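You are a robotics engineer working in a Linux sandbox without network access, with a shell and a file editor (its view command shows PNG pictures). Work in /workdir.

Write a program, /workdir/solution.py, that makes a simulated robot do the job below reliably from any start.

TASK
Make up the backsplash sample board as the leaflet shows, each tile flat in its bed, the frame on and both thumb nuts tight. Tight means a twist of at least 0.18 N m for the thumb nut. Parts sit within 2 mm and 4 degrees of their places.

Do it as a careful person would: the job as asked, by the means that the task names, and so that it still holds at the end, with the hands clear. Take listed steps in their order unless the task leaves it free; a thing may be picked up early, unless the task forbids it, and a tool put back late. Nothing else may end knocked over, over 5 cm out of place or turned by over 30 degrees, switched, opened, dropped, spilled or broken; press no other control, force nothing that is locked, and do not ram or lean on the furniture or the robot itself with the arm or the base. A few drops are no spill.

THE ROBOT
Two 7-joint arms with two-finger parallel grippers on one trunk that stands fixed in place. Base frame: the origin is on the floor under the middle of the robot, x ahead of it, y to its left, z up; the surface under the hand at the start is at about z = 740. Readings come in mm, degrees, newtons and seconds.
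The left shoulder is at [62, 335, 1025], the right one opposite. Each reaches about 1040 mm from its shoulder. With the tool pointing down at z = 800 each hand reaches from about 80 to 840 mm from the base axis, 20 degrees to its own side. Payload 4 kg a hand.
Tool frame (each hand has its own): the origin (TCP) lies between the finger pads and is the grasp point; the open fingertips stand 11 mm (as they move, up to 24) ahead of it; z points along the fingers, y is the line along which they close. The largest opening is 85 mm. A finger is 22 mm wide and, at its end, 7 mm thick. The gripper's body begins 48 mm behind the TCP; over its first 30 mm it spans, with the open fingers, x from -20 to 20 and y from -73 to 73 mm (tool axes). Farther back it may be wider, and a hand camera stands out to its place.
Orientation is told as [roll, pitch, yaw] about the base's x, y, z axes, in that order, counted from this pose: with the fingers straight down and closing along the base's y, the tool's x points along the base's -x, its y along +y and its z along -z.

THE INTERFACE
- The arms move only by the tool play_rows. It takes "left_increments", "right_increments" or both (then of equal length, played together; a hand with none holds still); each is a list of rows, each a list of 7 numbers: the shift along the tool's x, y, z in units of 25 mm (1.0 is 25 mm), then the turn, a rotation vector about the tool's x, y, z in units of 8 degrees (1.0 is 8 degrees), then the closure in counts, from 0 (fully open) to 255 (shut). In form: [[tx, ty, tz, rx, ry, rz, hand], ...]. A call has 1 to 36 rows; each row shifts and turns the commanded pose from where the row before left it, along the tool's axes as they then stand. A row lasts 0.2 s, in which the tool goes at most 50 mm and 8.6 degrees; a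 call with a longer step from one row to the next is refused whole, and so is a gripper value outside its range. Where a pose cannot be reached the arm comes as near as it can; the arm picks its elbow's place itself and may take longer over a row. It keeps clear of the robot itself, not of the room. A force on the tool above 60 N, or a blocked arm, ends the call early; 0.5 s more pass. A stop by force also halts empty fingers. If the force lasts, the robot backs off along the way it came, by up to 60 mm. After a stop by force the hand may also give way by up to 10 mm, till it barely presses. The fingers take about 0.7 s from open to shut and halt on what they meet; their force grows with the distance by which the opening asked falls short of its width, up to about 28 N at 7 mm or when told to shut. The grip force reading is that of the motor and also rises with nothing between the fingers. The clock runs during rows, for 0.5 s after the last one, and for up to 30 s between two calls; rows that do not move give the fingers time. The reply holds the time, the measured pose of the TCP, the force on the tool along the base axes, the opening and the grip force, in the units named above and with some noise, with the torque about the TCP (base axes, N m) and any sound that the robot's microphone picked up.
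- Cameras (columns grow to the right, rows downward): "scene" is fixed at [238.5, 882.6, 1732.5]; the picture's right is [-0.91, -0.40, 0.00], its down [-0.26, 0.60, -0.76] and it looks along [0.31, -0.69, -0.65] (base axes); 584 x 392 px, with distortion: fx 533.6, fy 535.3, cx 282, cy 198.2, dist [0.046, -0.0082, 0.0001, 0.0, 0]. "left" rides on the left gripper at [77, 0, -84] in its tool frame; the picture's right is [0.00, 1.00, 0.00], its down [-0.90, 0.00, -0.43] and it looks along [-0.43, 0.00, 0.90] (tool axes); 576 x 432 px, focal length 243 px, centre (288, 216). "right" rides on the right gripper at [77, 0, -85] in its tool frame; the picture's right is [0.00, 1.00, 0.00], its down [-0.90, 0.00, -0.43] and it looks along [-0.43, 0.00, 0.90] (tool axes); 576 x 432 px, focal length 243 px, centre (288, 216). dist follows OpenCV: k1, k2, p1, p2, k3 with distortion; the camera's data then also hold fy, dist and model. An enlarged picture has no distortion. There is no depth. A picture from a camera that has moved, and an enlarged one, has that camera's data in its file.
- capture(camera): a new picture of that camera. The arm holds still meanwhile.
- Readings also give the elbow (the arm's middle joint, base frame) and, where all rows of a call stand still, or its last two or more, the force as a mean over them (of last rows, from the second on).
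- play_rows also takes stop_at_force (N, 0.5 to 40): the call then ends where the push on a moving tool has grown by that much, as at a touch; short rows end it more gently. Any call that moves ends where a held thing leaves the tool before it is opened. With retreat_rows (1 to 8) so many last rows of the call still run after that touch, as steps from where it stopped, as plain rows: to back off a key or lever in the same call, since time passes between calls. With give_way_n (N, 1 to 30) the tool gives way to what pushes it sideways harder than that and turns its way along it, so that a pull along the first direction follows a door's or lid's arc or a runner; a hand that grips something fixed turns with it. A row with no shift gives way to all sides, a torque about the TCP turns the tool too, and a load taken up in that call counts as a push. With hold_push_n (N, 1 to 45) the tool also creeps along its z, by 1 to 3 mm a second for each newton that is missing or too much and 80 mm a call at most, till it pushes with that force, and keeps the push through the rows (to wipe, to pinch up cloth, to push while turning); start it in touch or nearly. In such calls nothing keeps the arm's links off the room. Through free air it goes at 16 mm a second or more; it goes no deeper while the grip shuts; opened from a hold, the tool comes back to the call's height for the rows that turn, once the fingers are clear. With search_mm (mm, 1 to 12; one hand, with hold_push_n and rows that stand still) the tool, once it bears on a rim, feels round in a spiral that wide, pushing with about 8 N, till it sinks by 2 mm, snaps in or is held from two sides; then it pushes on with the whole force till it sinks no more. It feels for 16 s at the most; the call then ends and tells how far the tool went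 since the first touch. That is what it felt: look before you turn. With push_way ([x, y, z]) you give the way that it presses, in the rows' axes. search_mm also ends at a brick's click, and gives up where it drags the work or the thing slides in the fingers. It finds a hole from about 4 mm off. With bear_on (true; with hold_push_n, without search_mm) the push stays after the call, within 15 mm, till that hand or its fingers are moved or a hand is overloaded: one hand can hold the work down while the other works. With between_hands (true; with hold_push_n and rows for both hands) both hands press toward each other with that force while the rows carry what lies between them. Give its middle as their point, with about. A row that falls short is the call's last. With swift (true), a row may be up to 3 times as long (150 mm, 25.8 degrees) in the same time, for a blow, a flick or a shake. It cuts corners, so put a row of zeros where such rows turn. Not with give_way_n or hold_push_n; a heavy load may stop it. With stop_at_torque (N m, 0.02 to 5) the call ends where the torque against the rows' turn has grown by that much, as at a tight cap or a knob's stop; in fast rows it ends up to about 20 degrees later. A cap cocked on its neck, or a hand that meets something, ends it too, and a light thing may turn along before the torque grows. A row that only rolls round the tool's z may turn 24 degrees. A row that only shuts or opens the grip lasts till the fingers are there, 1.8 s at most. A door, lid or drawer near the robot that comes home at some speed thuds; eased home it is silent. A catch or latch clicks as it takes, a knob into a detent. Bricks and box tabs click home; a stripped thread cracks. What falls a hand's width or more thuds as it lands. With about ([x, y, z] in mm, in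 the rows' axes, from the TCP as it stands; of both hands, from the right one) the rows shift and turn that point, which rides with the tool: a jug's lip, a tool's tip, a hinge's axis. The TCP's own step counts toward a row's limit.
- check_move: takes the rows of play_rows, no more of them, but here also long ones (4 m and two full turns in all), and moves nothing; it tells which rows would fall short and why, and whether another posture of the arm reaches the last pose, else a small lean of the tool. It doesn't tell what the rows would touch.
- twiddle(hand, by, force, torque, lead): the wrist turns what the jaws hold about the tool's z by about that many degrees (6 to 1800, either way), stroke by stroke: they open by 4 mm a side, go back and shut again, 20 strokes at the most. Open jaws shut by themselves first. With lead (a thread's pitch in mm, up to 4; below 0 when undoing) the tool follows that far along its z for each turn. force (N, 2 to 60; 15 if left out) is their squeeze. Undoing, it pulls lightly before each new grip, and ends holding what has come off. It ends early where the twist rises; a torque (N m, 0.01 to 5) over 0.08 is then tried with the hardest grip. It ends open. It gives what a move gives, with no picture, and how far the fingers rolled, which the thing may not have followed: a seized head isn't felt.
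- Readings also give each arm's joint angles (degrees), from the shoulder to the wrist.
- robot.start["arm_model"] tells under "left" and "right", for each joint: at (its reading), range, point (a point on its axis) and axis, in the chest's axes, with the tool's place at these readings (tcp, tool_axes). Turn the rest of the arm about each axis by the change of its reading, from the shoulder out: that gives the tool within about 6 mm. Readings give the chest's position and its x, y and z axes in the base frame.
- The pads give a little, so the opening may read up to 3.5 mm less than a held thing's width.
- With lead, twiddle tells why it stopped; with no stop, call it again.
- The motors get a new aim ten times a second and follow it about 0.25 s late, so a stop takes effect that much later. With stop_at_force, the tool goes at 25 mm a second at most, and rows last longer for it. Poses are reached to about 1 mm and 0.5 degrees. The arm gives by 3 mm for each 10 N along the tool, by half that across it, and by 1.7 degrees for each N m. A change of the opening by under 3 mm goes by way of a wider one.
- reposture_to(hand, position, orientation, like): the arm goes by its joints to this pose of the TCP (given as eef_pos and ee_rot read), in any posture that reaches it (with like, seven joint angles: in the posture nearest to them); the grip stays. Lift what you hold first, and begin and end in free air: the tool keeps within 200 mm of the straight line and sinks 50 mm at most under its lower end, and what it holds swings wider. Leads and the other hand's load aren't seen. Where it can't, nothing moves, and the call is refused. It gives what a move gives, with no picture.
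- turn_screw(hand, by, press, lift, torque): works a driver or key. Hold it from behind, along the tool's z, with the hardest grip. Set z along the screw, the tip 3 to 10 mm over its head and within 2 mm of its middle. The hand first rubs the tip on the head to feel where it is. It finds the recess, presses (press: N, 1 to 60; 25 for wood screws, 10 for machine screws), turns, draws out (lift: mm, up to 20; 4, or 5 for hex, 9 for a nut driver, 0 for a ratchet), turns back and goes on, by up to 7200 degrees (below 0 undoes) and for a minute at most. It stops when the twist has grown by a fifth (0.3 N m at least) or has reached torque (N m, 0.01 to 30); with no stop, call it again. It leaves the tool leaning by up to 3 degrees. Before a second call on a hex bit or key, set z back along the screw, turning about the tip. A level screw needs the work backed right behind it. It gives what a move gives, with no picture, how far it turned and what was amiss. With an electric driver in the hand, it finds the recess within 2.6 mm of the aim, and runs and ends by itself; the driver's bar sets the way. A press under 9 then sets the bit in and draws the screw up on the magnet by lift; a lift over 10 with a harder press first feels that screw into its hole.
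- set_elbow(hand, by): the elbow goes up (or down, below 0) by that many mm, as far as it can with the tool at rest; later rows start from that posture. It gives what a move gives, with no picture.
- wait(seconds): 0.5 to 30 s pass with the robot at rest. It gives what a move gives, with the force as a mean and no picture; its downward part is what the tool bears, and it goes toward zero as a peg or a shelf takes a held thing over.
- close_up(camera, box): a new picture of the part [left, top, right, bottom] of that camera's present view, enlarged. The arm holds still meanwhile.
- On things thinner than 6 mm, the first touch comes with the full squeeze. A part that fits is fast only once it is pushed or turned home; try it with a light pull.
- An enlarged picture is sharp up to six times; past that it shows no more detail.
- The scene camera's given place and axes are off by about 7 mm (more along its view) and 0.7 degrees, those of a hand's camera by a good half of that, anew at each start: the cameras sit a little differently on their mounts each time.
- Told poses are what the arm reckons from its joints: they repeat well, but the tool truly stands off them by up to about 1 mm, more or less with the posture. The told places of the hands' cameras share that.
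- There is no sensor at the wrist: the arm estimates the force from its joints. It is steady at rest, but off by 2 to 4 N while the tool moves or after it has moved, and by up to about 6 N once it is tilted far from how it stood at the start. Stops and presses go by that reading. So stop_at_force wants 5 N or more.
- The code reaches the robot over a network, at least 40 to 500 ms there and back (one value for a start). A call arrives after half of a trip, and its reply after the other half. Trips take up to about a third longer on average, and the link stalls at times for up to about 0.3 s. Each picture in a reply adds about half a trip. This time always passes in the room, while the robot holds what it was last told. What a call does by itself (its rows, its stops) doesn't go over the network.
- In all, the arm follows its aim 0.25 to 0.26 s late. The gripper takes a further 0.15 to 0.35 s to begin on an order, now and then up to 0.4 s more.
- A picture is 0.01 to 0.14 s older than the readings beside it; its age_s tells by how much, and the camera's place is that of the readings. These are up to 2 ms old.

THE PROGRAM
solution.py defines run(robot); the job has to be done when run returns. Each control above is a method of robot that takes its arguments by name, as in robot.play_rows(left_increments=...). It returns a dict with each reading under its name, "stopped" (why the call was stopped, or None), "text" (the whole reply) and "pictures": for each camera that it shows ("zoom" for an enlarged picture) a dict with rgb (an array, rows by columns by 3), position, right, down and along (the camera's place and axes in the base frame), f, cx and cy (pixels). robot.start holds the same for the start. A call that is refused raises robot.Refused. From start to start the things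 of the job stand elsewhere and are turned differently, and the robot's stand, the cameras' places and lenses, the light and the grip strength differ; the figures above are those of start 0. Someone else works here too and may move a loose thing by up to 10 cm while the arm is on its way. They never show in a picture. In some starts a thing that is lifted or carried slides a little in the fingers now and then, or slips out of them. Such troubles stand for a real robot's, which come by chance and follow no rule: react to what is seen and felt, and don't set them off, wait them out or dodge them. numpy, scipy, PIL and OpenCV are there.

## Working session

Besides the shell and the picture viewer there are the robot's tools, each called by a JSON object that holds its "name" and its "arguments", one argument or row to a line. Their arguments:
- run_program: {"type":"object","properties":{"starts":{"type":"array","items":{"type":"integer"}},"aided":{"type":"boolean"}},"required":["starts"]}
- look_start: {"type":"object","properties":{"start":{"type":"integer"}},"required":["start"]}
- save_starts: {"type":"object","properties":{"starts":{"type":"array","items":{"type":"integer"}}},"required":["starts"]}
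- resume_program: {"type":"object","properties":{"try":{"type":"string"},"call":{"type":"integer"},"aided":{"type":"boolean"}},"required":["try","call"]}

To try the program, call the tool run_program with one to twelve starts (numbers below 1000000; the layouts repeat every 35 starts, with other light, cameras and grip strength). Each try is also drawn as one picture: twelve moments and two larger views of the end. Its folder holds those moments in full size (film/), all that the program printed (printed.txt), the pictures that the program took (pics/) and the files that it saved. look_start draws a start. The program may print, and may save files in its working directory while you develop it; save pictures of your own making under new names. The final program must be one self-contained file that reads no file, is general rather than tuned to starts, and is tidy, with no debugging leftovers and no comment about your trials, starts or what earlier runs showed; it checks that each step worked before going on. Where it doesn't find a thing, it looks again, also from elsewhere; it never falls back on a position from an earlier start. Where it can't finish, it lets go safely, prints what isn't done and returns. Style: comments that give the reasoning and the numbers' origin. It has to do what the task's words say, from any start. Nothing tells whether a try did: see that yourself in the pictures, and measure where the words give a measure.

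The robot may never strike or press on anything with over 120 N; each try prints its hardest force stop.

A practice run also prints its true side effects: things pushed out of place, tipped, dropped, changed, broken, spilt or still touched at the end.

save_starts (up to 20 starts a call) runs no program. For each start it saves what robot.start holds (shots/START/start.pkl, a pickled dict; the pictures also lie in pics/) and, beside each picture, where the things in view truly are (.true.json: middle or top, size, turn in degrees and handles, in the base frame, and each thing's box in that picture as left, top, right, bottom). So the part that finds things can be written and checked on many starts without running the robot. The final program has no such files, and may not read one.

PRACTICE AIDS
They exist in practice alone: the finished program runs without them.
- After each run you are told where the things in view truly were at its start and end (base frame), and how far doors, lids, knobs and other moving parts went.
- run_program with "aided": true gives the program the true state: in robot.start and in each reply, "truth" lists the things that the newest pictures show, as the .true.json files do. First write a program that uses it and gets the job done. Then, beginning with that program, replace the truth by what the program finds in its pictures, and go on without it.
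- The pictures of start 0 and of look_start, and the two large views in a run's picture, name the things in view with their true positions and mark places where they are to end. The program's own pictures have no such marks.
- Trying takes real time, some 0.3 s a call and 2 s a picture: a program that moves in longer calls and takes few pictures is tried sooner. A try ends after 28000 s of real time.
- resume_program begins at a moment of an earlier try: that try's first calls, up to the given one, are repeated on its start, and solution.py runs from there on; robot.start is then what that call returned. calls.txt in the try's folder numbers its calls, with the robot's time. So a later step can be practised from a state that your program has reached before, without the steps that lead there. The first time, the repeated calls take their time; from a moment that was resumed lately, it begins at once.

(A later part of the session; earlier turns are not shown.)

```bash
cd /workdir; cat src/b_model.py src/c_edges.py
```

```text
# ---------------------------------------------------------------- the parts and the gripper
# Sizes are those of the kit. Board axes: x along its length, the red edge at -y, z up from its foot.

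TABLE = 740.0                                      # as the robot's data give it; each hand feels for it as well
THICK = 10.0                                       # of every tile
FLOOR, RIB, BEARER, STUD = 14.0, 18.0, 24.3, 44.0  # tops of the beds' floor, the ribs, the frame's bearers, the studs
STUD_X, STUD_WIDTH, BEARER_WIDTH = 122.0, 6.0, 26.0
PLAY = 0.5                                         # between a tile and the ribs, on each side
SIZES = {"travertine": (100, 50), "slate": (64, 23), "short black": (40, 23), "long amber": (92, 23),
         "marble": (40, 23), "long black": (92, 23), "medium amber": (64, 23),
         "frame": (276, 190), "nut": (26, 26), "board": (280, 194)}
HEIGHTS = {"frame": 9.0, "nut": 14.0}
BAR_Y, BAR_WIDTH = 85.0, 20.0                      # the frame's long bars
OPENING = (196, 150)                               # the frame's window
OUTER_RIB = (213, 167)                             # round all the beds
# The leaflet's beds in its order, row by row towards the red edge: tile, x, y.
BEDS = [("travertine", -52, 54), ("travertine", 52, 54),
        ("slate", -70, 13.5), ("short black", -14, 13.5), ("long amber", 56, 13.5),
        ("marble", -82, -13.5), ("long black", -12, -13.5), ("medium amber", 70, -13.5),
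        ("travertine", -52, -54), ("travertine", 52, -54)]
FRAME_STEP = ("frame", 0, 0)
STEPS = BEDS + [FRAME_STEP, ("nut", -STUD_X, 0), ("nut", STUD_X, 0)]


def home_of(step):
    """Where a step's part belongs, in the board's axes."""
    kind, x, y = step
    return Pose([x, y, {"frame": BEARER, "nut": BEARER + HEIGHTS["frame"]}.get(kind, FLOOR)])


def tip_reach(opening):
    """How far the fingertips stand ahead of the TCP; they swing on an arc as the gripper shuts."""
    return float(np.interp(opening, [0, 11, 21, 28, 38, 52, 58, 72, 85],
                           [24.3, 24.6, 24.3, 23.9, 22.8, 20.9, 19.6, 16.1, 11.2]))


def counts(opening):
    """The closure that gives this opening; the 255 counts span the stroke evenly."""
    return int(round((85.8 - opening) / 0.339))


class Thing:
    """Something that lies on the table or the board; its pose is that of the middle of its underside."""

    def __init__(self, kind, pose, size=None):
        self.kind, self.pose = kind, pose
        self.size = np.array(SIZES[kind] if size is None else size, float)
        self.height = HEIGHTS.get(kind, THICK)
        self.width = BAR_WIDTH if kind == "frame" else self.size[1]
        self.upturned = False  # a nut that has dropped may lie collar up

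    @property
    def shape(self):
        return UPTURNED_NUT if self.upturned else SHAPES[self.kind]

    @property
    def on_table(self):
        """Whether it lies flat on the table, as far as one picture can tell."""
        return self.pose.p[2] < TABLE + 3 and self.pose.tilt < 3

    @property
    def sunk(self):
        """Whether a fitted pose reaches into the table by more than one picture leaves open."""
        return self.outline()[:, 2].min() < TABLE - 4

    @property
    def top(self):
        return self.outline(0, self.height)[:, 2].max()

    def outline(self, margin=0.0, z=0.0):
        """The corners, then the middles of the sides."""
        signs = np.array([[1, 1], [1, -1], [-1, -1], [-1, 1], [1, 0], [0, -1], [-1, 0], [0, 1]])
        return self.pose(np.c_[signs * (self.size / 2 + margin), np.full(8, z)])

    def gap(self, other, shifts=(0, 0, 0)):
        """The room between two footprints (separating axes), with this one shifted; below zero they overlap."""
        axes = np.c_[self.pose.R[:2, :2], other.pose.R[:2, :2]]
        halves = np.abs(axes.T @ axes) @ np.r_[self.size, other.size] / 2
        return (np.abs((self.pose.p - other.pose.p + shifts)[..., :2] @ axes) - halves).max(-1)


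class Block:
    """A box that may hide edges from a camera, given by its ends along the axes of a pose."""

    def __init__(self, pose, x, y, z):
        ends = np.array([x, y, z], float)
        self.pose, self.half = pose @ Pose(ends.mean(1)), np.abs(ends[:, 1] - ends[:, 0]) / 2

    def hides(self, eye, points):
        """Which points lie behind the box as seen from eye (slab test)."""
        back = self.pose.inverse()
        start = back(eye)
        rays = back(points) - start
        rays = np.where(np.abs(rays) < 1e-9, 1e-9, rays)
        a, b = (-self.half - start) / rays, (self.half - start) / rays
        enter, leave = np.minimum(a, b).max(-1), np.maximum(a, b).min(-1)
        return (enter < leave) & (enter < 0.995) & (leave > 0)


def gripper_blocks(tool, opening, held=False):
    """Boxes round the palm and the finger links, as the hand cameras see them."""
    half, tip = opening / 2, tip_reach(opening)
    pad = half + (0.6 if held else -1)
    blocks = [Block(tool, (-20, 20), (-42, 42), (-140, -48))]
    for s in (1, -1):
        blocks += [Block(tool, (-12.5, 12.5), (s * pad, s * (half + 9)), (tip - 42, tip + 1)),
                   Block(tool, (-16, 16), (s * (half + 4), s * (half + 22)), (tip - 60, tip - 12)),
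                   Block(tool, (-21, 21), (s * 0.85 * half, s * (half + 38)), (-75, tip - 44)),
                   Block(tool, (-21, 21), (s * 0.5 * half, s * 76), (-75, -42))]
        if held:
            # A held thing shows right up to the pads, except where it sinks into them.
            blocks.append(Block(tool, (-11, 11), (s * (half - 2), s * (half + 9)), (tip - 11, tip + 10)))
    return blocks


def part_blocks(kind, pose, margin=0.0):
    """Boxes round a part."""
    x, y = np.array(SIZES[kind]) / 2 + margin
    z = (0, HEIGHTS.get(kind, THICK) + margin)
    if kind == "frame":
        inner_x, inner_y = np.array(OPENING) / 2 - margin
        return [block for s in (1, -1) for block in (Block(pose, (-x, x), (s * inner_y, s * y), z),
                                                     Block(pose, (s * inner_x, s * x), (-y, y), z))]
    return [Block(pose, (-x, x), (-y, y), z)]


class Shape:
    """Short straight pieces of a thing's edges, in the thing's own axes.

    A rim is given by its section: the corners (outward, height) of the wall from the top face down.
    A white rim is known to be brighter than what lies beside it.
    """

    def __init__(self):
        self.pieces, self.white = [], []
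        self.blocks = []  # where the thing hides its own edges

    def piece(self, middle, half, out, section, white=False):
        """Each edge of the section: its middle, half its run, outward, the faces that meet in it, the next edge."""
        corners = [middle + out * r + UP * z for r, z in section]
        faces = [UP] + [unit(out * (a[1] - b[1]) + UP * (b[0] - a[0])) for a, b in zip(section, section[1:])] + [-UP]
        for i, corner in enumerate(corners):
            self.pieces.append([corner, half, out, faces[i], faces[i + 1], corners[min(i + 1, len(corners) - 1)]])
            self.white.append(white)

    def frame(self, z):
        self.rectangle((0, 0, z), SIZES["frame"], FRAME_SECTION)
        return self.rectangle((0, 0, z), OPENING, FRAME_SECTION, hole=True)

    def rectangle(self, middle, size, section, hole=False, white=False, piece=10.0, trim=2.0):
        for out in np.array([[1, 0, 0], [-1, 0, 0], [0, 1, 0], [0, -1, 0]]):
            along = np.abs(np.cross(out, UP))
            run = along[:2] @ size - 2 * trim
            n = max(2, int(round(run / piece)))
            for i in range(n):
                self.piece(middle + out * np.r_[size, 0] / 2 + along * run * ((i + 0.5) / n - 0.5), along * run / n / 2,
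                           -out if hole else out, section, white)
        return self

    def circle(self, diameter, section, n, hole=False):
        for angle in np.arange(n) * 360.0 / n:
            out = heading(angle)
            self.piece(out * diameter / 2, heading(angle + 90) * diameter / n, -out if hole else out, section)
        return self

    def done(self):
        columns = np.array(self.pieces, float).transpose(1, 0, 2)
        self.points, self.halves, self.outs, self.upper, self.lower, self.nexts = columns
        self.white = np.array(self.white)
        self.on_top = self.upper[:, 2] > 0.999
        return self

    def about(self, point):
        """The same shape with its origin at this point."""
        shape = copy(self)
        shape.points, shape.nexts = self.points - point, self.nexts - point
        return shape


TILE_SECTION = [(-0.92, THICK), (0, THICK - 1.1), (0, 1.2)]  # the edges are bevelled
RIB_SECTION = [(0, RIB), (-0.35, FLOOR)]
FRAME_SECTION = [(-0.5, 9), (0, 8.4), (-0.3, 0)]


def board_shape(laid=(), ribs_only=False):
    """What shows of the board: ribs round the empty beds and tiles in the others, or the frame once it is on."""
    if FRAME_STEP in laid:
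        return Shape().frame(BEARER).done()
    shape = Shape().rectangle((0, 0, 0), OUTER_RIB, RIB_SECTION, white=True)
    for s in (1, -1):
        # The bearers and the studs hide some of the ribs.
        shape.blocks += [Block(ORIGIN, (s * 108, s * 135.5), (-50.5, 50.5), (FLOOR, BEARER)),
                         Block(ORIGIN, (s * (STUD_X - 4), s * (STUD_X + 4)), (-4, 4), (BEARER, STUD))]
    for bed in BEDS:
        kind, x, y = bed
        if bed in laid:
            if not ribs_only:
                shape.rectangle((x, y, FLOOR), SIZES[kind], TILE_SECTION[:2])
            half_x, half_y = np.array(SIZES[kind]) / 2
            shape.blocks.append(Block(home_of(bed), (-half_x, half_x), (-half_y, half_y), (0, TILE_SECTION[1][1])))
        else:
            shape.rectangle((x, y, 0), np.add(SIZES[kind], 2 * PLAY), RIB_SECTION, hole=True, white=True, trim=3)
    return shape.done()


GRID = board_shape()
SHAPES = {kind: Shape().rectangle((0, 0, 0), SIZES[kind], TILE_SECTION, piece=5).done() for kind, _, _ in BEDS}
SHAPES["frame"] = Shape().frame(0).done()
# The nut is a knurled head, 26 by 9, on a collar, 16 by 5. Its top face shows best inside the knurling.
SHAPES["nut"] = Shape().circle(24, [(0, 14)], 24).circle(6.6, [(0, 14)], 12, hole=True).done()
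UPTURNED_NUT = Shape().circle(26, [(0, 9)], 24).circle(16, [(0, 14)], 16).circle(6.6, [(0, 14)], 12, hole=True).done()
DISTANT_NUT = Shape().circle(26, [(0, 9)], 24).circle(6.6, [(0, 14)], 12, hole=True).done()  # fits either way up


# ---------------------------------------------------------------- measuring a pose by its edges

def contrast(slope):
    """The size of a change of colour; a change of hue counts more than one of brightness, which shadows cause too."""
    grey = slope.mean(-1)
    return np.sqrt(grey ** 2 + 2 * ((slope - grey[..., None]) ** 2).sum(-1))


class Profiles:
    """How strongly the picture changes across each visible piece of a shape, near where it is expected."""

    def __init__(self, view, pose, shape, reach, blocks=(), held=False):
        points, halves, outs = pose(shape.points), shape.halves @ pose.R.T, shape.outs @ pose.R.T
        eye = view.camera.p
        upper, lower = (((eye - points) * (face @ pose.R.T)).sum(1) > 0 for face in (shape.upper, shape.lower))
        uv = view.project(points)
        along = (view.project(points + halves) - view.project(points - halves)) / 2
        normal = along[:, ::-1] * [1, -1] / np.maximum(np.linalg.norm(along, axis=1, keepdims=True), 1e-6)
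        normal *= np.sign(((view.project(points + outs) - uv) * normal).sum(1))[:, None]
        # A crease, which shows both its faces, is fainter than an outline; within 2.5 pixels of the next edge it
        # cannot be told from that.
        crease = upper & lower
        seen = upper & ~(crease & (((view.project(pose(shape.nexts)) - uv) * normal).sum(1) < 2.5))
        seen &= view.inside(uv - along, 4) & view.inside(uv + along, 4)
        for block in list(blocks) + gripper_blocks(view.tool, view.opening, held):
            seen &= ~(block.hides(eye, points - halves) | block.hides(eye, points + halves))
        for block in shape.blocks:
            ends = (shape.points - shape.halves, shape.points + shape.halves)
            seen &= ~np.any([block.hides(pose.inverse()(eye), end) for end in ends], 0)
        self.view, self.index = view, np.flatnonzero(seen)
        if not seen.any():
            return
        self.local, self.uv, self.normal, self.crease = shape.points[seen], uv[seen], normal[seen], crease[seen]
        self.scale = view.f / view.camera.inverse()(points[seen])[:, 2]  # pixels to a mm
        self.step = 0.5 if reach * self.scale.max() < 30 else 1.0
        half = int(np.ceil((reach * self.scale.max() + 3) / self.step))
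        self.offsets = np.arange(-half, half + 1) * self.step
        # Nine lines across each piece are averaged, against the grain of the camera and of the stone.
        lines = self.uv[:, None] + along[seen][:, None] * np.linspace(-1, 1, 9)[None, :, None]
        grid = (lines[:, :, None] + self.normal[:, None, None] * self.offsets[None, None, :, None]).astype(np.float32)
        colours = cv2.remap(view.tones, grid.reshape(-1, len(self.offsets), 2), None, cv2.INTER_LINEAR,
                            borderMode=cv2.BORDER_REPLICATE).reshape(len(self.uv), 9, -1, 3).mean(1)
        slope = np.gradient(colours, self.step, axis=1)
        self.change = np.where(shape.white[seen, None], np.maximum(-slope.mean(2), 0), contrast(slope))

    def shift(self, pose, camera=None):
        """How many pixels each piece lies outside where it was expected, for another pose."""
        return ((self.view.project(pose(self.local), camera) - self.uv) * self.normal).sum(1)

    def rates(self, pose):
        """The pieces' shifts for a unit change of each of the pose's six numbers."""
        return np.array([self.shift(pose.nudged(q * 0.1)) - self.shift(pose) for q in np.eye(6)]).T * 10

    def scores(self, shifts, blur):
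        """For each row of shifts, the sum of the edges that the pieces meet there, give or take blur (mm)."""
        width = blur * np.median(self.scale) / self.step
        strength = (np.sqrt(self.change) * np.where(self.crease, 0.55, 1.0)[:, None]).astype(np.float32)
        strength = cv2.dilate(strength, np.ones((1, 2 * int(width / 2) + 1)))
        strength = cv2.GaussianBlur(strength, (0, 1), max(0.5, 0.7 * width))
        columns = np.clip(np.rint(shifts / self.step).astype(int) + len(self.offsets) // 2, 0, len(self.offsets) - 1)
        return strength[np.arange(len(strength)), columns].sum(1)

    def peaks(self, reach):
        """The strongest edge within reach of each piece: its offset in pixels and its weight."""
        near = np.abs(self.offsets) <= np.maximum(reach * self.scale, 1.3)[:, None]
        k = np.clip(np.where(near, self.change, -1).argmax(1), 1, len(self.offsets) - 2)
        a, b, c = (self.change[np.arange(len(k)), k + i] for i in (-1, 0, 1))
        # Grain alone gives slopes of about 1; from 8 on an edge counts fully. A parabola finds its place.
        found = (b >= a) & (b >= c) & (b > 1.5)
        offset = self.offsets[k] + self.step * np.clip(0.5 * (a - c) / np.minimum(a - 2 * b + c, -1e-6), -1, 1)
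        return offset, found * np.minimum(1, b / 8) ** 0.5 * np.where(self.crease, 0.7, 1.0)


def profiles(views, pose, shape, reach, blocks=(), held=False):
    return [p for p in (Profiles(view, pose, shape, reach, blocks, held) for view in views) if len(p.index)]


def search(views, pose, shape, spread, blocks=(), held=False):
    """The pose within +-spread (mm, degrees) at which the edges fit best: a swarm of trials, coarse to fine."""
    spread = np.maximum(np.array(spread, float), 1e-3)
    radius = np.linalg.norm(shape.points[:, :2], axis=1).max()
    # How far an edge may lie off; seen from above, a lean shifts it about half as much as a turn.
    reach = np.linalg.norm(spread[:3]) + np.radians(np.linalg.norm(spread[3:] * [0.4, 0.6, 1])) * radius
    seen = profiles(views, pose, shape, reach, blocks, held)
    if not seen:
        return pose
    rates = [p.rates(pose) for p in seen]
    moves = np.concatenate([r / p.scale[:, None] for r, p in zip(rates, seen)])
    random = np.random.default_rng(0)
    trials = random.uniform(-spread, spread, (8000, 6))
    blur = max(reach / 12, 0.3)
    while True:
        score = sum(p.scores(trials @ rate.T, blur) for p, rate in zip(seen, rates))
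        score *= 1 - 0.01 * ((trials / spread) ** 2).sum(1)  # of equal fits, the nearer one
        best = trials[np.argsort(-score)[:60]]
        # An enlarged picture resolves some 0.15 mm.
        if blur < 0.16:
            return pose.nudged(best[0])
        # New trials scatter round the best ones, widest in the directions that move the edges least.
        firmness = moves.T @ moves / len(moves) / (0.6 * blur) ** 2 + np.diag((spread / 3) ** -2.0)
        scatter = random.normal(size=(2400, 6)) @ np.linalg.cholesky(np.linalg.inv(firmness)).T
        trials = np.clip(np.r_[best, np.repeat(best, 40, 0) + scatter], -spread, spread)
        blur *= 0.6


class Fit:
    """A measured pose, with the share of the visible outline and the number of pieces that agree with it."""

    def __init__(self, pose, support=0.0, count=0):
        self.pose, self.support, self.count = pose, support, count
        self.merit = count * support ** 2  # for comparing fits of one shape in the same pictures


def best_fit(fits):
    return max(fits, key=lambda fit: fit.merit)


def refine(views, pose, shape, freedom, blocks=(), held=False, expected=None):
    """Least-squares pose from the edges; freedom gives the spread allowed about the expected pose."""
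    freedom = np.maximum(np.array(freedom, float), 1e-3)
    expected = expected or pose
    # The reach stays under half the 1.2 mm between a tile's bevel and its outline.
    for reach in (0.6, 0.45, 0.4):
        seen = profiles(views, pose, shape, reach, blocks, held)
        if not seen:
            return Fit(pose)
        offset, weight = (np.concatenate(column) for column in zip(*[p.peaks(reach) for p in seen]))
        scale = np.concatenate([p.scale for p in seen])
        noise = np.hypot(0.3, 0.05 * scale)  # 0.3 pixels in the picture and 0.05 mm in the shape
        rates = np.concatenate([p.rates(pose) for p in seen])
        q, pull = np.zeros(6), pose.offset_to(expected)
        # Pieces that miss by several times the noise lose their weight.
        for width in (4, 3, 2, 2):
            trust = (weight / noise) ** 2 / (1 + ((offset - rates @ q) / noise / width) ** 2) ** 2
            normal = rates.T @ (rates * trust[:, None]) + np.diag(freedom ** -2.0)
            q = np.linalg.solve(normal, rates.T @ (trust * offset) + pull / freedom ** 2)
        pose = pose.nudged(q)
    # A piece agrees if it has a clear edge within a pixel or a quarter of a millimetre.
    good = (weight > 0.3) & (np.abs(offset - rates @ q) < np.maximum(0.9, 0.25 * scale))
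    outline = ~np.concatenate([p.crease for p in seen])
    return Fit(pose, float(good[outline].mean()) if outline.any() else 0.0, int(good.sum()))


def locate(views, pose, shape, spread, blocks=(), held=False):
    """Search, then refine. blocks hide edges; held tells that the thing is in the fingers."""
    spread = np.array(spread, float)
    found = search(views, pose, shape, spread, blocks, held)
    # The search is linear about its starting pose, so after a long step it is repeated.
    if np.abs(pose.offset_to(found)).max() > 2.5:
        found = search(views, found, shape, np.minimum(spread, 2.0), blocks, held)
    return refine(views, found, shape, spread * 0.7, blocks, held, expected=pose)


def fit_mount(views, board):
    """The camera's true place on the hand, and the board's, from views of the ribs at several turns."""
    mount = MOUNT
    # The first round allows for the errors of the mount and of the survey, the second for what is left of them.
    for spread in ((16, 16, 16, 1.2, 1.2, 3), (2.5, 2.5, 3, 0.6, 0.6, 0.8)):
        marks = []
        for view in views:
            view.camera = view.tool @ mount
            fit = locate([view], board, GRID, spread)
            if fit.support > 0.5:
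                marks += [(p, *p.peaks(0.6)) for p in profiles([view], fit.pose, GRID, 0.6)]
        if len(marks) < 2:
            break

        def misses(q):
            pose, fixed = board.nudged(np.r_[q[:2], 0, 0, 0, q[2]]), MOUNT.nudged(q[3:])
            # The last terms hold the mount to the errors that the robot's data allow it.
            return np.concatenate([((p.shift(pose, p.view.tool @ fixed) - offset) * weight / p.scale)[weight > 0]
                                   for p, offset, weight in marks] + [q[3:] / [4, 4, 6, 0.4, 0.4, 0.4] * 2])

        q = least_squares(misses, np.zeros(9), loss="soft_l1", f_scale=0.5).x
        miss = np.median(np.abs(misses(q)))
        mount, board = MOUNT.nudged(q[3:]), board.nudged(np.r_[q[:2], 0, 0, 0, q[2]])
    # The arm's own errors, of up to 1 mm, leave about half of that.
    if len(marks) < len(views) or miss > 0.6:
        raise Trouble("the views of the board do not agree")
    return mount, board
```

```bash
cd /workdir; cat src/d_survey.py src/e_plan.py
```

```text
# ---------------------------------------------------------------- finding the parts on the table

CELL = 2.0                          # mm; about what the survey pictures resolve
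CORNER = np.array([420.0, -880.0])  # the map covers all that the arms can reach in front of the robot
CELLS = (320, 880)
BINS = 16                           # directions in which edges are told apart
# Each material beside the grey table, which cancels the light and the camera's cast:
# log of the brightness ratio and its tolerance, log of the red/blue ratio and its tolerance.
LOOKS = {"frame": (-0.8, 0.6, 0.45, 0.4), "travertine": (0.25, 0.2, 0.27, 0.15), "amber": (-0.7, 0.35, 1.17, 0.35),
         "black": (-1.35, 0.45, -0.05, 0.25), "marble": (0.35, 0.25, 0.1, 0.15), "nut": (-0.3, 1.0, 1.3, 0.9),
         "slate": (-0.1, 0.2, -0.12, 0.1)}


def material(kind):
    return kind.split()[-1]


def cell_of(points):
    index = np.rint((np.asarray(points)[..., :2] - CORNER) / CELL).astype(int)
    return np.clip(index[..., 0], 0, CELLS[0] - 1), np.clip(index[..., 1], 0, CELLS[1] - 1)


def square(cells):
    return np.ones((cells, cells))


def convex_cover(rows, columns):
    hull = cv2.convexHull(np.c_[columns, rows].astype(np.int32))
    return cv2.fillConvexPoly(np.zeros(CELLS, np.uint8), hull, 1) > 0


def footprint(thing, margin=0.0):
    return convex_cover(*cell_of(thing.outline(margin)))


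class Plan:
    """The survey pictures joined into one view from above, true to scale at the height z."""

    def __init__(self, views, z):
        self.z = z
        places = np.dstack([CORNER + CELL * np.stack(np.indices(CELLS), -1), np.full(CELLS, z)])
        self.rgb = np.zeros(CELLS + (3,), np.float32)
        self.source = np.full(CELLS, -1)
        slopes = np.zeros((2,) + self.rgb.shape, np.float32)
        nearest = np.full(CELLS, np.inf)
        for number, view in enumerate(views):
            uv = view.project(places).astype(np.float32)
            off = np.where(view.inside(uv, 4), gap_xy(places, view.middle_at(z)), np.inf)
            taken = off < nearest
            for block in gripper_blocks(view.tool, view.opening):
                taken[taken] = ~block.hides(view.camera.p, places[taken])
            nearest[taken], self.source[taken] = off[taken], number
            self.rgb[taken] = cv2.remap(view.rgb, uv, None, cv2.INTER_LINEAR)[taken]
            # Slopes are taken picture by picture, so that the seams make no edges.
            tones = cv2.remap(view.tones, uv, None, cv2.INTER_LINEAR)
            slopes[:, taken] = np.array(np.gradient(tones, axis=(0, 1)))[:, taken]
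        change = np.array([contrast(slopes[0] * np.float32(np.cos(a)) + slopes[1] * np.float32(np.sin(a)))
                           for a in np.arange(BINS) * np.pi / BINS])
        strongest = change.max(0)
        # An edge counts up to 1, mostly in its own direction, and may lie a cell or two off.
        edges = change / (change + 5) * (change / (strongest + 1e-3)) ** 4
        self.edges = [cv2.blur(cv2.dilate(edge, square(3)), (3, 3)) for edge in edges]
        # Plain ground: stretches without edges that are larger than the largest tile (1250 cells).
        smooth = ((cv2.blur(strongest, (3, 3)) < 3) & (self.source >= 0)).astype(np.uint8)
        smooth = cv2.morphologyEx(smooth, cv2.MORPH_OPEN, square(3))
        _, self.patches, stats, _ = cv2.connectedComponentsWithStats(smooth, connectivity=4)
        self.plain = (stats[:, cv2.CC_STAT_AREA] > 1500)[self.patches] & (self.patches > 0)
        self.plain_cells = np.argwhere(self.plain[::3, ::3]) * 3

    def match(self, shape, yaws, spared):
        """For each cell, how well the shape's top outline fits there, and at which yaw.

        The worst side weighs most, except that so many sides are spared.
        """
        pad = 100  # cells; more than half the frame's diagonal
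        edges = [np.pad(edge, pad) for edge in self.edges]
        points, outs = shape.points[shape.on_top], shape.outs[shape.on_top]
        facing = np.arctan2(outs[:, 1], outs[:, 0])
        side_of = np.rint(facing / (np.pi / 2)).astype(int) % 4
        best, turn = np.zeros(CELLS, np.float32), np.zeros(CELLS, np.float32)
        for yaw in yaws:
            sides = np.zeros((4,) + CELLS, np.float32)
            steps = np.rint(points @ rot_z(yaw).T / CELL).astype(int) + pad
            bins = np.rint((facing + np.radians(yaw)) / np.pi * BINS).astype(int) % BINS
            for (i, j, _), k, side in zip(steps, bins, side_of):
                sides[side] += edges[k][i:i + CELLS[0], j:j + CELLS[1]]
            sides /= np.bincount(side_of).astype(np.float32)[:, None, None]
            score = np.sqrt(np.maximum(sides.mean(0) * (np.sort(sides, 0)[spared] if spared else sides.min(0)), 0))
            turn[score > best] = yaw
            best = np.maximum(best, score)
        return cv2.blur(best, (3, 3)), turn

    def candidates(self, shape, yaws, most, within=True, spared=0):
        """The best separate matches, as (score, pose of the shape)."""
        score, turn = self.match(shape, yaws, spared)
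        score *= within
        found = []
        for _ in range(most):
            i, j = np.unravel_index(score.argmax(), CELLS)
            place = np.r_[CORNER + CELL * np.array([i, j]), self.z - shape.points[:, 2].max()]
            found.append((float(score[i, j]), flat(place, turn[i, j])))
            cv2.circle(score, (int(j), int(i)), 8, 0, -1)  # no two parts have their middles within 16 mm
        return found

    def unlikeness(self, thing):
        """How far the face of a supposed part is from its material's colour, and from being even."""
        face = footprint(thing, -4) & (self.source >= 0)
        if thing.kind == "frame":
            face &= ~footprint(Thing("opening", thing.pose, OPENING), 4)
        if face.sum() < 10 or not len(self.plain_cells):
            return 1.0
        source = np.bincount(self.source[face]).argmax()
        colours = np.log(self.rgb[face & (self.source == source)] + 4)
        # The table's colour is that of the nearest plain ground, if possible in the same picture.
        away = np.linalg.norm(self.plain_cells - cell_of(thing.pose.p), axis=1)
        away += 200 * (self.source[tuple(self.plain_cells.T)] != source)
        ground = np.log(np.median(self.rgb[tuple(self.plain_cells[np.argsort(away)[:200]].T)], 0) + 4)
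        colour = np.median(colours, 0)
        uneven = np.percentile(np.abs(colours - colour).max(1), 70)
        light, light_range, warmth, warmth_range = LOOKS[material(thing.kind)]
        colour -= ground
        misses = np.array([(colour.mean() - light) / light_range, (colour[0] - colour[2] - warmth) / warmth_range])
        # Stone and glass vary by a fifth over their face, shiny brass by half.
        return 0.05 * misses @ misses + 0.3 * max(0.0, uneven - (0.5 if thing.kind == "nut" else 0.2))

    def rated(self, kind, within, spared=0):
        """Supposed parts of a kind, rated from 0 to 1 by their outline and their face."""
        yaws = [0] if kind == "nut" else range(0, 180, 2 if kind == "frame" else 4)
        things = [(score, Thing(kind, pose)) for score, pose in self.candidates(SHAPES[kind], yaws, 50, within, spared)]
        return [(score - self.unlikeness(thing), thing) for score, thing in things if score > 0.4]

    def table_top(self, things):
        """The bare table and what lies under the things: the plain ground that reaches in between them."""
        between = convex_cover(*cell_of(np.concatenate([thing.outline(-12) for thing in things])))
        top = np.isin(self.patches, np.unique(self.patches[between & self.plain]))
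        # In deep shade the table's end may not show, so nothing beyond the outermost things counts.
        hull = convex_cover(*np.nonzero((top | between) & between.any(0)))
        for thing in things:
            top |= footprint(thing, 20)  # with its shadow
        return (cv2.morphologyEx(top.astype(np.uint8), cv2.MORPH_CLOSE, square(9)) > 0) & hull


def find_parts(views, board, kinds, known, earlier, outside, doubts):
    """Parts of these kinds that lie on the table beside the known ones, and the table top.

    earlier are the parts as they were last seen; outside tells how far each cell lies beyond the table as known;
    doubts are supposed parts that a close look did not bear out.
    """
    def unlikely(thing):
        """Parts have plain ground round them, unlike the leaflet's pictures and the clutter, and lie not far back."""
        plain = plan.plain[footprint(thing, 32) & ~footprint(thing, 10)].mean()
        return (0.7 * max(0.0, 0.3 - plain) + 0.002 * max(0.0, thing.pose.p[0] - 900)
                + 0.005 * min(outside[cell_of(thing.pose.p)], 30))

    found = []
    plan = Plan(views, TABLE + THICK)
    within = (cv2.blur(plan.plain.astype(np.float32), (71, 71)) > 0.04) & ~footprint(board)
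    for kind in sorted(set(kinds), key=lambda kind: (list(LOOKS).index(material(kind)), -SIZES[kind][0])):
        apart = [board] + [other for other in known if other.on_table or material(other.kind) == material(kind)]
        rated = [(rating - unlikely(thing), thing) for rating, thing in plan.rated(kind, within) if rating > 0.4]
        # A part that shows badly this time is taken to lie where it was, until a close look says otherwise.
        rated += [(0.5, part) for part in earlier if part.kind == kind]
        rated = [(rating - doubt_of(thing, doubts), thing) for rating, thing in rated]
        for rating, thing in sorted(rated, key=lambda pair: -pair[0]):
            # Up to 0.4, no more of the outline shows than clutter gives by chance.
            if (rating > 0.42 and kinds.count(kind) > sum(other.kind == kind for other in found)
                    and all(thing.gap(other) > -5 for other in found + apart if other.kind != "frame")):
                found.append(thing)
    return known + found, Plan(views, TABLE).table_top(known + found + [board])


def doubt_of(thing, doubts):
    """Each failed look takes enough off a rating to drop a part that is merely remembered."""
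    return 0.1 * sum(doubt.kind == thing.kind and gap_xy(doubt.pose.p, thing.pose.p) < 6 for doubt in doubts)


def locate_leaning(views, thing, reach):
    """Fit a part that may lean on others. The search holds for small turns only, so it sets out from several leans."""
    most = 5 if thing.kind == "frame" else 12
    leans = [(0, 0), (1.5, 0), (-1.5, 0), (0, 1), (0, -1)]
    spread = (reach, reach, 8, most, 0.7 * most, 0 if thing.kind == "nut" else 0.6 * most)
    lift = Pose(UP * thing.height)
    starts = [(thing.pose @ lift).nudged([0, 0, 0, most * x, most * y, 0]) @ lift.inverse() for x, y in leans]
    best = best_fit(locate(views, start, thing.shape, spread) for start in starts)
    return best_fit([best, locate(views, best.pose, thing.shape, np.multiply(spread, 0.4))])


def locate_lying(view, thing, others):
    """Fit a loose part in a close look: at first as lying flat on the table, then as leaning on one of the others."""
    # The survey is good to some 5 mm and to one step of its turns; twice that is searched.
    turn = {"nut": 0, "frame": 4}.get(thing.kind, 9)
    fit = locate([view], flat(at_height(thing.pose.p, TABLE), thing.pose.yaw), thing.shape, (10, 10, 2, 0.4, 0.4, turn))
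    fit.pose = flat(at_height(fit.pose.p, TABLE), fit.pose.yaw)
    # A whole side that does not agree speaks for a lean, but the freer fit has to be clearly better.
    if fit.support < 0.75 or not thing.on_table:
        leaning = locate_leaning([view], thing, 8)
        lying = Thing(thing.kind, leaning.pose)
        borne = not thing.on_table or any(lying.gap(other) < 3 for other in others)
        if leaning.merit > 1.2 * fit.merit and borne and not (lying.on_table or lying.sunk):
            return leaning
    return fit


def find_dropped(wide, views, lost, others, doubts):
    """A part that fell near its last known pose, on whatever lay there; None if it does not show.

    The wide view, which has bare table in it to judge colours by, gives guesses; the close views test them.
    """
    near = footprint(Thing("near", lost.pose.at(TABLE), (220, 220)))
    alike = [other for other in others if material(other.kind) == material(lost.kind)]
    guesses = []
    for height in (2, 12, 22, 32):  # on the table, on a tile or in a bed, on laid tiles, on the frame
        plan = Plan([wide], TABLE + height + lost.height)
        # It may touch a part of its own colour, so one side need not show.
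        rated = [(rating - doubt_of(thing, doubts), thing) for rating, thing in plan.rated(lost.kind, near, spared=1)
                 if not any(covers(other, thing) for other in alike)]
        guesses += [(plan.unlikeness(thing), thing) for _, thing in sorted(rated, key=lambda pair: -pair[0])[:2]]
    found = []
    for unlikeness, guess in guesses:
        if lost.kind == "nut":
            fit = locate(views, guess.pose, DISTANT_NUT, (6, 6, 8, 0, 0, 0))
        else:
            fit = locate_leaning(views, guess, 12 if lost.kind == "frame" else 6)
        thing = Thing(lost.kind, fit.pose)
        if not thing.sunk and not any(covers(other, thing) for other in alike):
            found.append((fit.support - unlikeness - doubt_of(thing, doubts), thing))
    rating, thing = max(found, key=lambda pair: pair[0], default=(0, None))
    return thing if rating > 0.4 else None


def covers(other, thing):
    """Whether a supposed part is no more than a piece of another one's face."""
    corners = np.abs(other.pose.inverse()(thing.outline()[:4]))
    return (corners < np.r_[other.size / 2 + 5, 9]).all()


# ---------------------------------------------------------------- planning: reach and room

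REACH = 705.0        # level distance from the shoulder at which the fingers still stand upright, 150 mm over the table
TIP_TO_WRIST = WRIST + tip_reach(0)
MOST_LEAN = 50.0     # beyond it the gripper's body would come near the table
WINDOW = 112.0       # the last joint has room to spare at tool yaws within this of 180
FINGER_WIDTH, FINGER_THICK = 22.0, 7.0
SPARE = 5.0          # between each open finger and the part
OVERHANG = 28.0      # the most by which the board may pass the table's edge; beyond it a foot would drop off
# Leans of the tool between which a nut is swung to turn it over; at the second the camera is 35 mm over the table.
SWING = (52.0, -35.0)
# Plans are compared by their effort, in mm of sliding; picking up and putting down a part counts as much as 100.
HANDLING = 100.0


def in_reach(hand, points, spare=0.0):
    return gap_xy(points, hand.shoulder) <= REACH - spare


def wrist_yaws(yaw):
    """The tool yaws that the wrist allows for a grip along yaw, the more relaxed one first."""
    yaws = [y for y in (yaw % 180, yaw % 180 + 180) if abs(y - 180) <= WINDOW]
    return sorted(yaws, key=lambda y: abs(y - 180))


def grips_on(kind):
    """Where a part may be gripped, in its own axes; the fingers close along y."""
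    if kind == "frame":
        return [flat([x, y, 0], 0) for x in (0, 25, -25) for y in (BAR_Y, -BAR_Y)]
    return [flat([0, 0, 0], yaw) for yaw in (range(0, 180, 30) if kind == "nut" else [0])]


def jaws(part, grip):
    """The footprint of the open fingers round a part."""
    return Thing("jaws", part.pose @ grip, (FINGER_WIDTH + 2, part.width + 2 * (SPARE + FINGER_THICK)))


def crowded(part, other, shifts, spare=0.0):
    """Whether the shifted part would lie too near the other for being put down and picked up again."""
    fingers = jaws(part, grips_on(part.kind)[0])
    # The survey may have each of the two 3 mm off.
    return (part.gap(other, shifts) < 9 + spare) | (fingers.gap(other, shifts) < 6 + spare)


def level_shifts(most, step):
    ticks = np.arange(-most, most + 1, step)
    return np.array([[x, y, 0.0] for x in ticks for y in ticks])


def swept(thing, shift):
    """The footprints that a thing passes through."""
    shares = np.linspace(0, 1, 2 + int(np.linalg.norm(shift) / 15))
    return [Thing(thing.kind, thing.pose.shifted(share * shift)) for share in shares]


def pressing_pose(hand, part):
    """Shut fingertips that bear on a part with their near edge, leaning out as far as the arm's length asks."""
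    # The frame is pressed on the middle of one of its bars, clear of the holes.
    spots = [[0, BAR_Y, 0], [0, -BAR_Y, 0], [108, 0, 0], [-108, 0, 0]] if part.kind == "frame" else [[0, 0, 0]]
    point = min(part.pose(spots), key=lambda spot: gap_xy(spot, hand.shoulder)) + UP * part.height
    out = at_height(point - hand.shoulder, 0)
    lean = np.degrees(np.arcsin(np.clip((np.linalg.norm(out) - REACH + 5) / TIP_TO_WRIST, 0, 1)))
    axes = tool_axes(azimuth(out) + 180, np.cross(unit(out), UP) * np.clip(lean, 8, MOST_LEAN))
    return Pose(point - axes @ [-FINGER_WIDTH / 2, 0, tip_reach(0)], axes)


class Layout:
    """What lies where, and where things can go. Plans name the loose parts that are in their way."""

    def __init__(self, hands):
        self.hands = hands
        self.board = None
        self.parts = []
        self.cramped = []  # places beside which the fingers did not get down to the table
        self.top = np.zeros(CELLS, bool)
        self.room = None                # for each cell, how far it lies inside the table top
        self.outside = np.zeros(CELLS)  # and how far beyond the table's outline

    def add_table(self, top):
        def depth(cells):
            return CELL * cv2.distanceTransform(cells.astype(np.uint8), cv2.DIST_L2, 5)

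        # The first survey fixes the outline: later on, the board may stand out over the table's edge.
        if self.room is None:
            self.outside = depth(~convex_cover(*np.nonzero(top)))
        self.top |= top & (self.outside == 0)
        self.room = depth(self.top) - depth(~self.top)

    def edge_room(self, thing, shifts):
        """How far the shifted thing stays from the table's edge and from the fixed things on it."""
        return self.room[cell_of(thing.outline() + np.asarray(shifts)[..., None, :])].min(-1)

    def around(self, thing):
        """The others that lie on the table."""
        return [other for other in [self.board] + self.parts if other is not thing and other.on_table]

    def reaching(self, point):
        """The hands that reach a point, the nearer one first; if neither does, the nearer one."""
        hands = sorted(self.hands, key=lambda hand: gap_xy(point, hand.shoulder))
        return [hand for hand in hands if in_reach(hand, point)] or hands[:1]

    def grip_free(self, part, grip, hand, shifts=(0, 0, 0), spare=0.0):
        fingers = jaws(part, grip)
        # The straight arm has some 10 mm more to give, which will do for a part that has dropped on others.
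        free = in_reach(hand, fingers.pose.p + shifts, 3 * spare if part.on_table else 3 * spare - 10)
        for other in self.around(part) if part.on_table else []:
            # The board is taller than the fingers' slim ends.
            free = free & (fingers.gap(other, shifts) > spare + (4 if other is self.board else 0))
        for place in self.cramped:
            free = free & (gap_xy(fingers.pose.p + shifts, place) > 5 + 2 * spare)
        return free

    def free_grips(self, part, hand):
        return [grip for grip in grips_on(part.kind) if self.grip_free(part, grip, hand)]

    def able(self, part):
        """The hands that can grip a part as it lies."""
        return [hand for hand in self.reaching(part.pose.p) if self.free_grips(part, hand)]

    def in_way(self, thing, shifts):
        """For each of the others, whether it lies in the way of each straight slide."""
        ways = np.linspace(0.1, 1, 10)[:, None, None] * shifts
        return {other: thing.gap(other, ways).min(0) < min(8, thing.gap(other) - 1) for other in self.around(thing)}

    def cheapest(self, effort, blocked, what):
        """The index of the best choice, and the parts in its way; those that cannot be gripped are more work."""
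        for other, mask in blocked.items():
            work = {"board": np.inf, "frame": 10}.get(other.kind) or (1 if self.able(other) else 2.5)
            effort = effort + np.where(mask, work * HANDLING, 0)
        if not np.isfinite(effort).any():
            raise Trouble(f"there is no room {what}")
        best = int(effort.argmin())
        return best, [other for other, mask in blocked.items() if mask[best]]

    def plan_slide(self, part, takers, keep_clear):
        """A hand and a shift that draw the part out of the way and to where it can be gripped, at best by a taker."""
        def can_take(hands):
            free = [[self.grip_free(part, grip, hand, shifts, 4) for grip in grips_on(part.kind)] for hand in hands]
            return np.any(np.all(np.array(free)[:, :2], 1) if part.kind == "frame" else np.any(free, 1), 0)

        def beyond(places):
            return np.maximum(np.min([gap_xy(places, hand.shoulder) for hand in self.hands], 0) - REACH, 0)

        shifts = level_shifts(320, 10)
        shifts = shifts[(self.edge_room(part, shifts) > (0 if part.kind == "frame" else 8)) & shifts.any(1)]
        # A slide that ends where the part cannot be gripped is good for clearing the way or for coming nearer.
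        left = beyond(part.pose.p + shifts)
        partway = np.where(bool(keep_clear) | (left < beyond(part.pose.p) - 15), 4 * HANDLING + 4 * left, np.inf)
        effort = np.select([can_take(takers), can_take(self.hands)], [0, HANDLING], partway)
        effort += np.linalg.norm(shifts, axis=1)
        for share in (0.25, 0.5, 0.75):
            effort[self.edge_room(part, share * shifts) < -10] += 2 * HANDLING
        for zone in keep_clear:
            effort[part.gap(zone, shifts) < 16] = np.inf
        efforts = []
        for hand in self.hands:
            tool = pressing_pose(hand, part)
            wrist = tool([0, 0, -WRIST])
            reached = in_reach(hand, wrist, -10) & in_reach(hand, wrist + shifts, -5)
            efforts.append(np.where(reached, effort + 3 * tool.tilt, np.inf))
        best, blockers = self.cheapest(np.min(efforts, 0), self.in_way(part, shifts), f"to slide the {part.kind}")
        return self.hands[np.argmin(efforts, 0)[best]], shifts[best], blockers

    def spots(self, kind, hands, spare=0.0):
        """Where on the table all these hands reach a part: for each of six turns, the part and its places."""
        places = level_shifts(700, 10)
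        places = places[np.all([in_reach(hand, places, 8 + spare) for hand in hands], 0) & (places[:, 0] > CORNER[0])]
        trials = [Thing(kind, flat(UP * TABLE, self.board.pose.yaw + turn)) for turn in range(0, 180, 30)]
        return [(trial, places[self.edge_room(trial, places) > 3]) for trial in trials]

    def plan_place(self, part, hands, takers, keep_clear):
        """A pose on the table at which all these hands can grip the part, and at best one of the takers too."""
        poses, efforts, blocked = [], [], {other: [] for other in self.around(part)}
        for trial, places in self.spots(part.kind, hands):
            effort = 0.1 * (gap_xy(places, part.pose.p) + abs(wrap(trial.pose.yaw - part.pose.yaw, 180)))
            effort += HANDLING / 3 * ~np.any([in_reach(taker, places, 8) for taker in takers], 0)
            # What slips near the table's edge may fall to the floor.
            effort += 2 * np.maximum(30 - self.edge_room(trial, places), 0)
            for zone in keep_clear:
                effort[crowded(trial, zone, places, 6)] = np.inf
            for place in self.cramped:
                effort[gap_xy(places, place) < 20] = np.inf
            for other, masks in blocked.items():
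                masks.append(crowded(trial, other, places))
                effort += 0.2 * HANDLING * crowded(trial, other, places, 8)
            poses += [trial.pose.shifted(place) for place in places]
            efforts.append(effort)
        blocked = {other: np.concatenate(masks) for other, masks in blocked.items()}
        best, blockers = self.cheapest(np.concatenate(efforts), blocked, f"to put the {part.kind} down")
        return poses[best], blockers

    def plan_swing(self, nut, hand):
        """A place on the table, with the tool's yaw, at which the hand has room to swing to both sides over a nut."""
        places = self.spots("nut", [hand])[0][1]
        poses, efforts = [], []
        for yaw in (75, 90, 105, 120, 135, 225, 240, 255, 270, 285):
            # The leaning gripper comes low over the table from 130 mm behind the nut to 160 mm on its camera's side.
            zone = Thing("swing", flat(UP * TABLE - 15 * heading(yaw), yaw), (290, 110))
            effort = gap_xy(places, nut.pose.p) + 30 * np.maximum(-self.edge_room(zone, places), 0)
            # Leaning across the arm's direction asks least of the wrist.
            outs = places - at_height(hand.shoulder, 0)
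            effort += 3 * HANDLING * np.abs(outs @ heading(yaw)) / np.linalg.norm(outs, axis=1)
            for lean in SWING:
                wrists = gap_xy(places + heading(yaw) * TIP_TO_WRIST * np.sin(np.radians(lean)), hand.shoulder)
                effort[(wrists < 400) | (wrists > REACH)] = np.inf
            for other in self.around(nut):
                effort[zone.gap(other, places) < 5] = np.inf
            poses += [flat(place + UP * TABLE, yaw) for place in places]
            efforts.append(effort)
        return poses[self.cheapest(np.concatenate(efforts), {}, "to turn the nut over")[0]]

    def board_effort(self, steps, shifts, spare):
        """What these steps take in hand-overs with the board so shifted; infinite if one of them cannot be done."""
        def reached(hands, points):
            return np.any([in_reach(hand, p + shifts, spare) for p in self.board.pose(points) for hand in hands], 0)

        effort = np.zeros(len(shifts))
        for step in steps:
            owners = [self.reaching(part.pose.p) for part in self.parts if part.kind == step[0]]
            if step == FRAME_STEP:
                for hands in owners:
                    effort[~reached(hands[:1], [grip.p for grip in grips_on("frame")[:2]])] = np.inf
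                continue
            effort[~reached(self.hands, [home_of(step).p])] = np.inf
            effort += HANDLING * np.any([~reached(hands, [home_of(step).p]) for hands in owners], 0)
        # A hand-over needs a spot that both hands reach, which the board may cover.
        asking = np.flatnonzero(np.isfinite(effort) & (effort > 0))
        largest = max((step[0] for step in steps if step != FRAME_STEP), key=lambda kind: SIZES[kind][0], default="nut")
        covered = [crowded(trial, self.board, places[:, None] - shifts[asking], spare / 2).all(0)
                   for trial, places in self.spots(largest, self.hands, spare / 2)]
        effort[asking[np.all(covered, 0)]] = np.inf
        return effort

    def plan_board(self, steps):
        """The best shift of the board for these steps, or None if they can be done as it lies."""
        if np.isfinite(self.board_effort(steps, np.zeros((1, 3)), 0)[0]):
            return None, []
        shifts = level_shifts(320, 8)
        # The map stops some 5 mm short of the table's edge, whose own slope does not count as plain ground.
        over = -5 - self.edge_room(self.board, shifts)
        shifts, over = shifts[over < OVERHANG], np.maximum(over[over < OVERHANG], 0)
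        effort = 2 * np.linalg.norm(shifts, axis=1) + 6 * over + 12 * np.maximum(over - 15, 0)
        # With little reach to spare, a pull that ends a few millimetres off has to be repeated.
        effort += 0.7 * np.minimum(self.board_effort(steps, shifts, 12), self.board_effort(steps, shifts, 4) + HANDLING)
        best, blockers = self.cheapest(effort, self.in_way(self.board, shifts), "to bring the board within reach")
        return shifts[best], blockers
```

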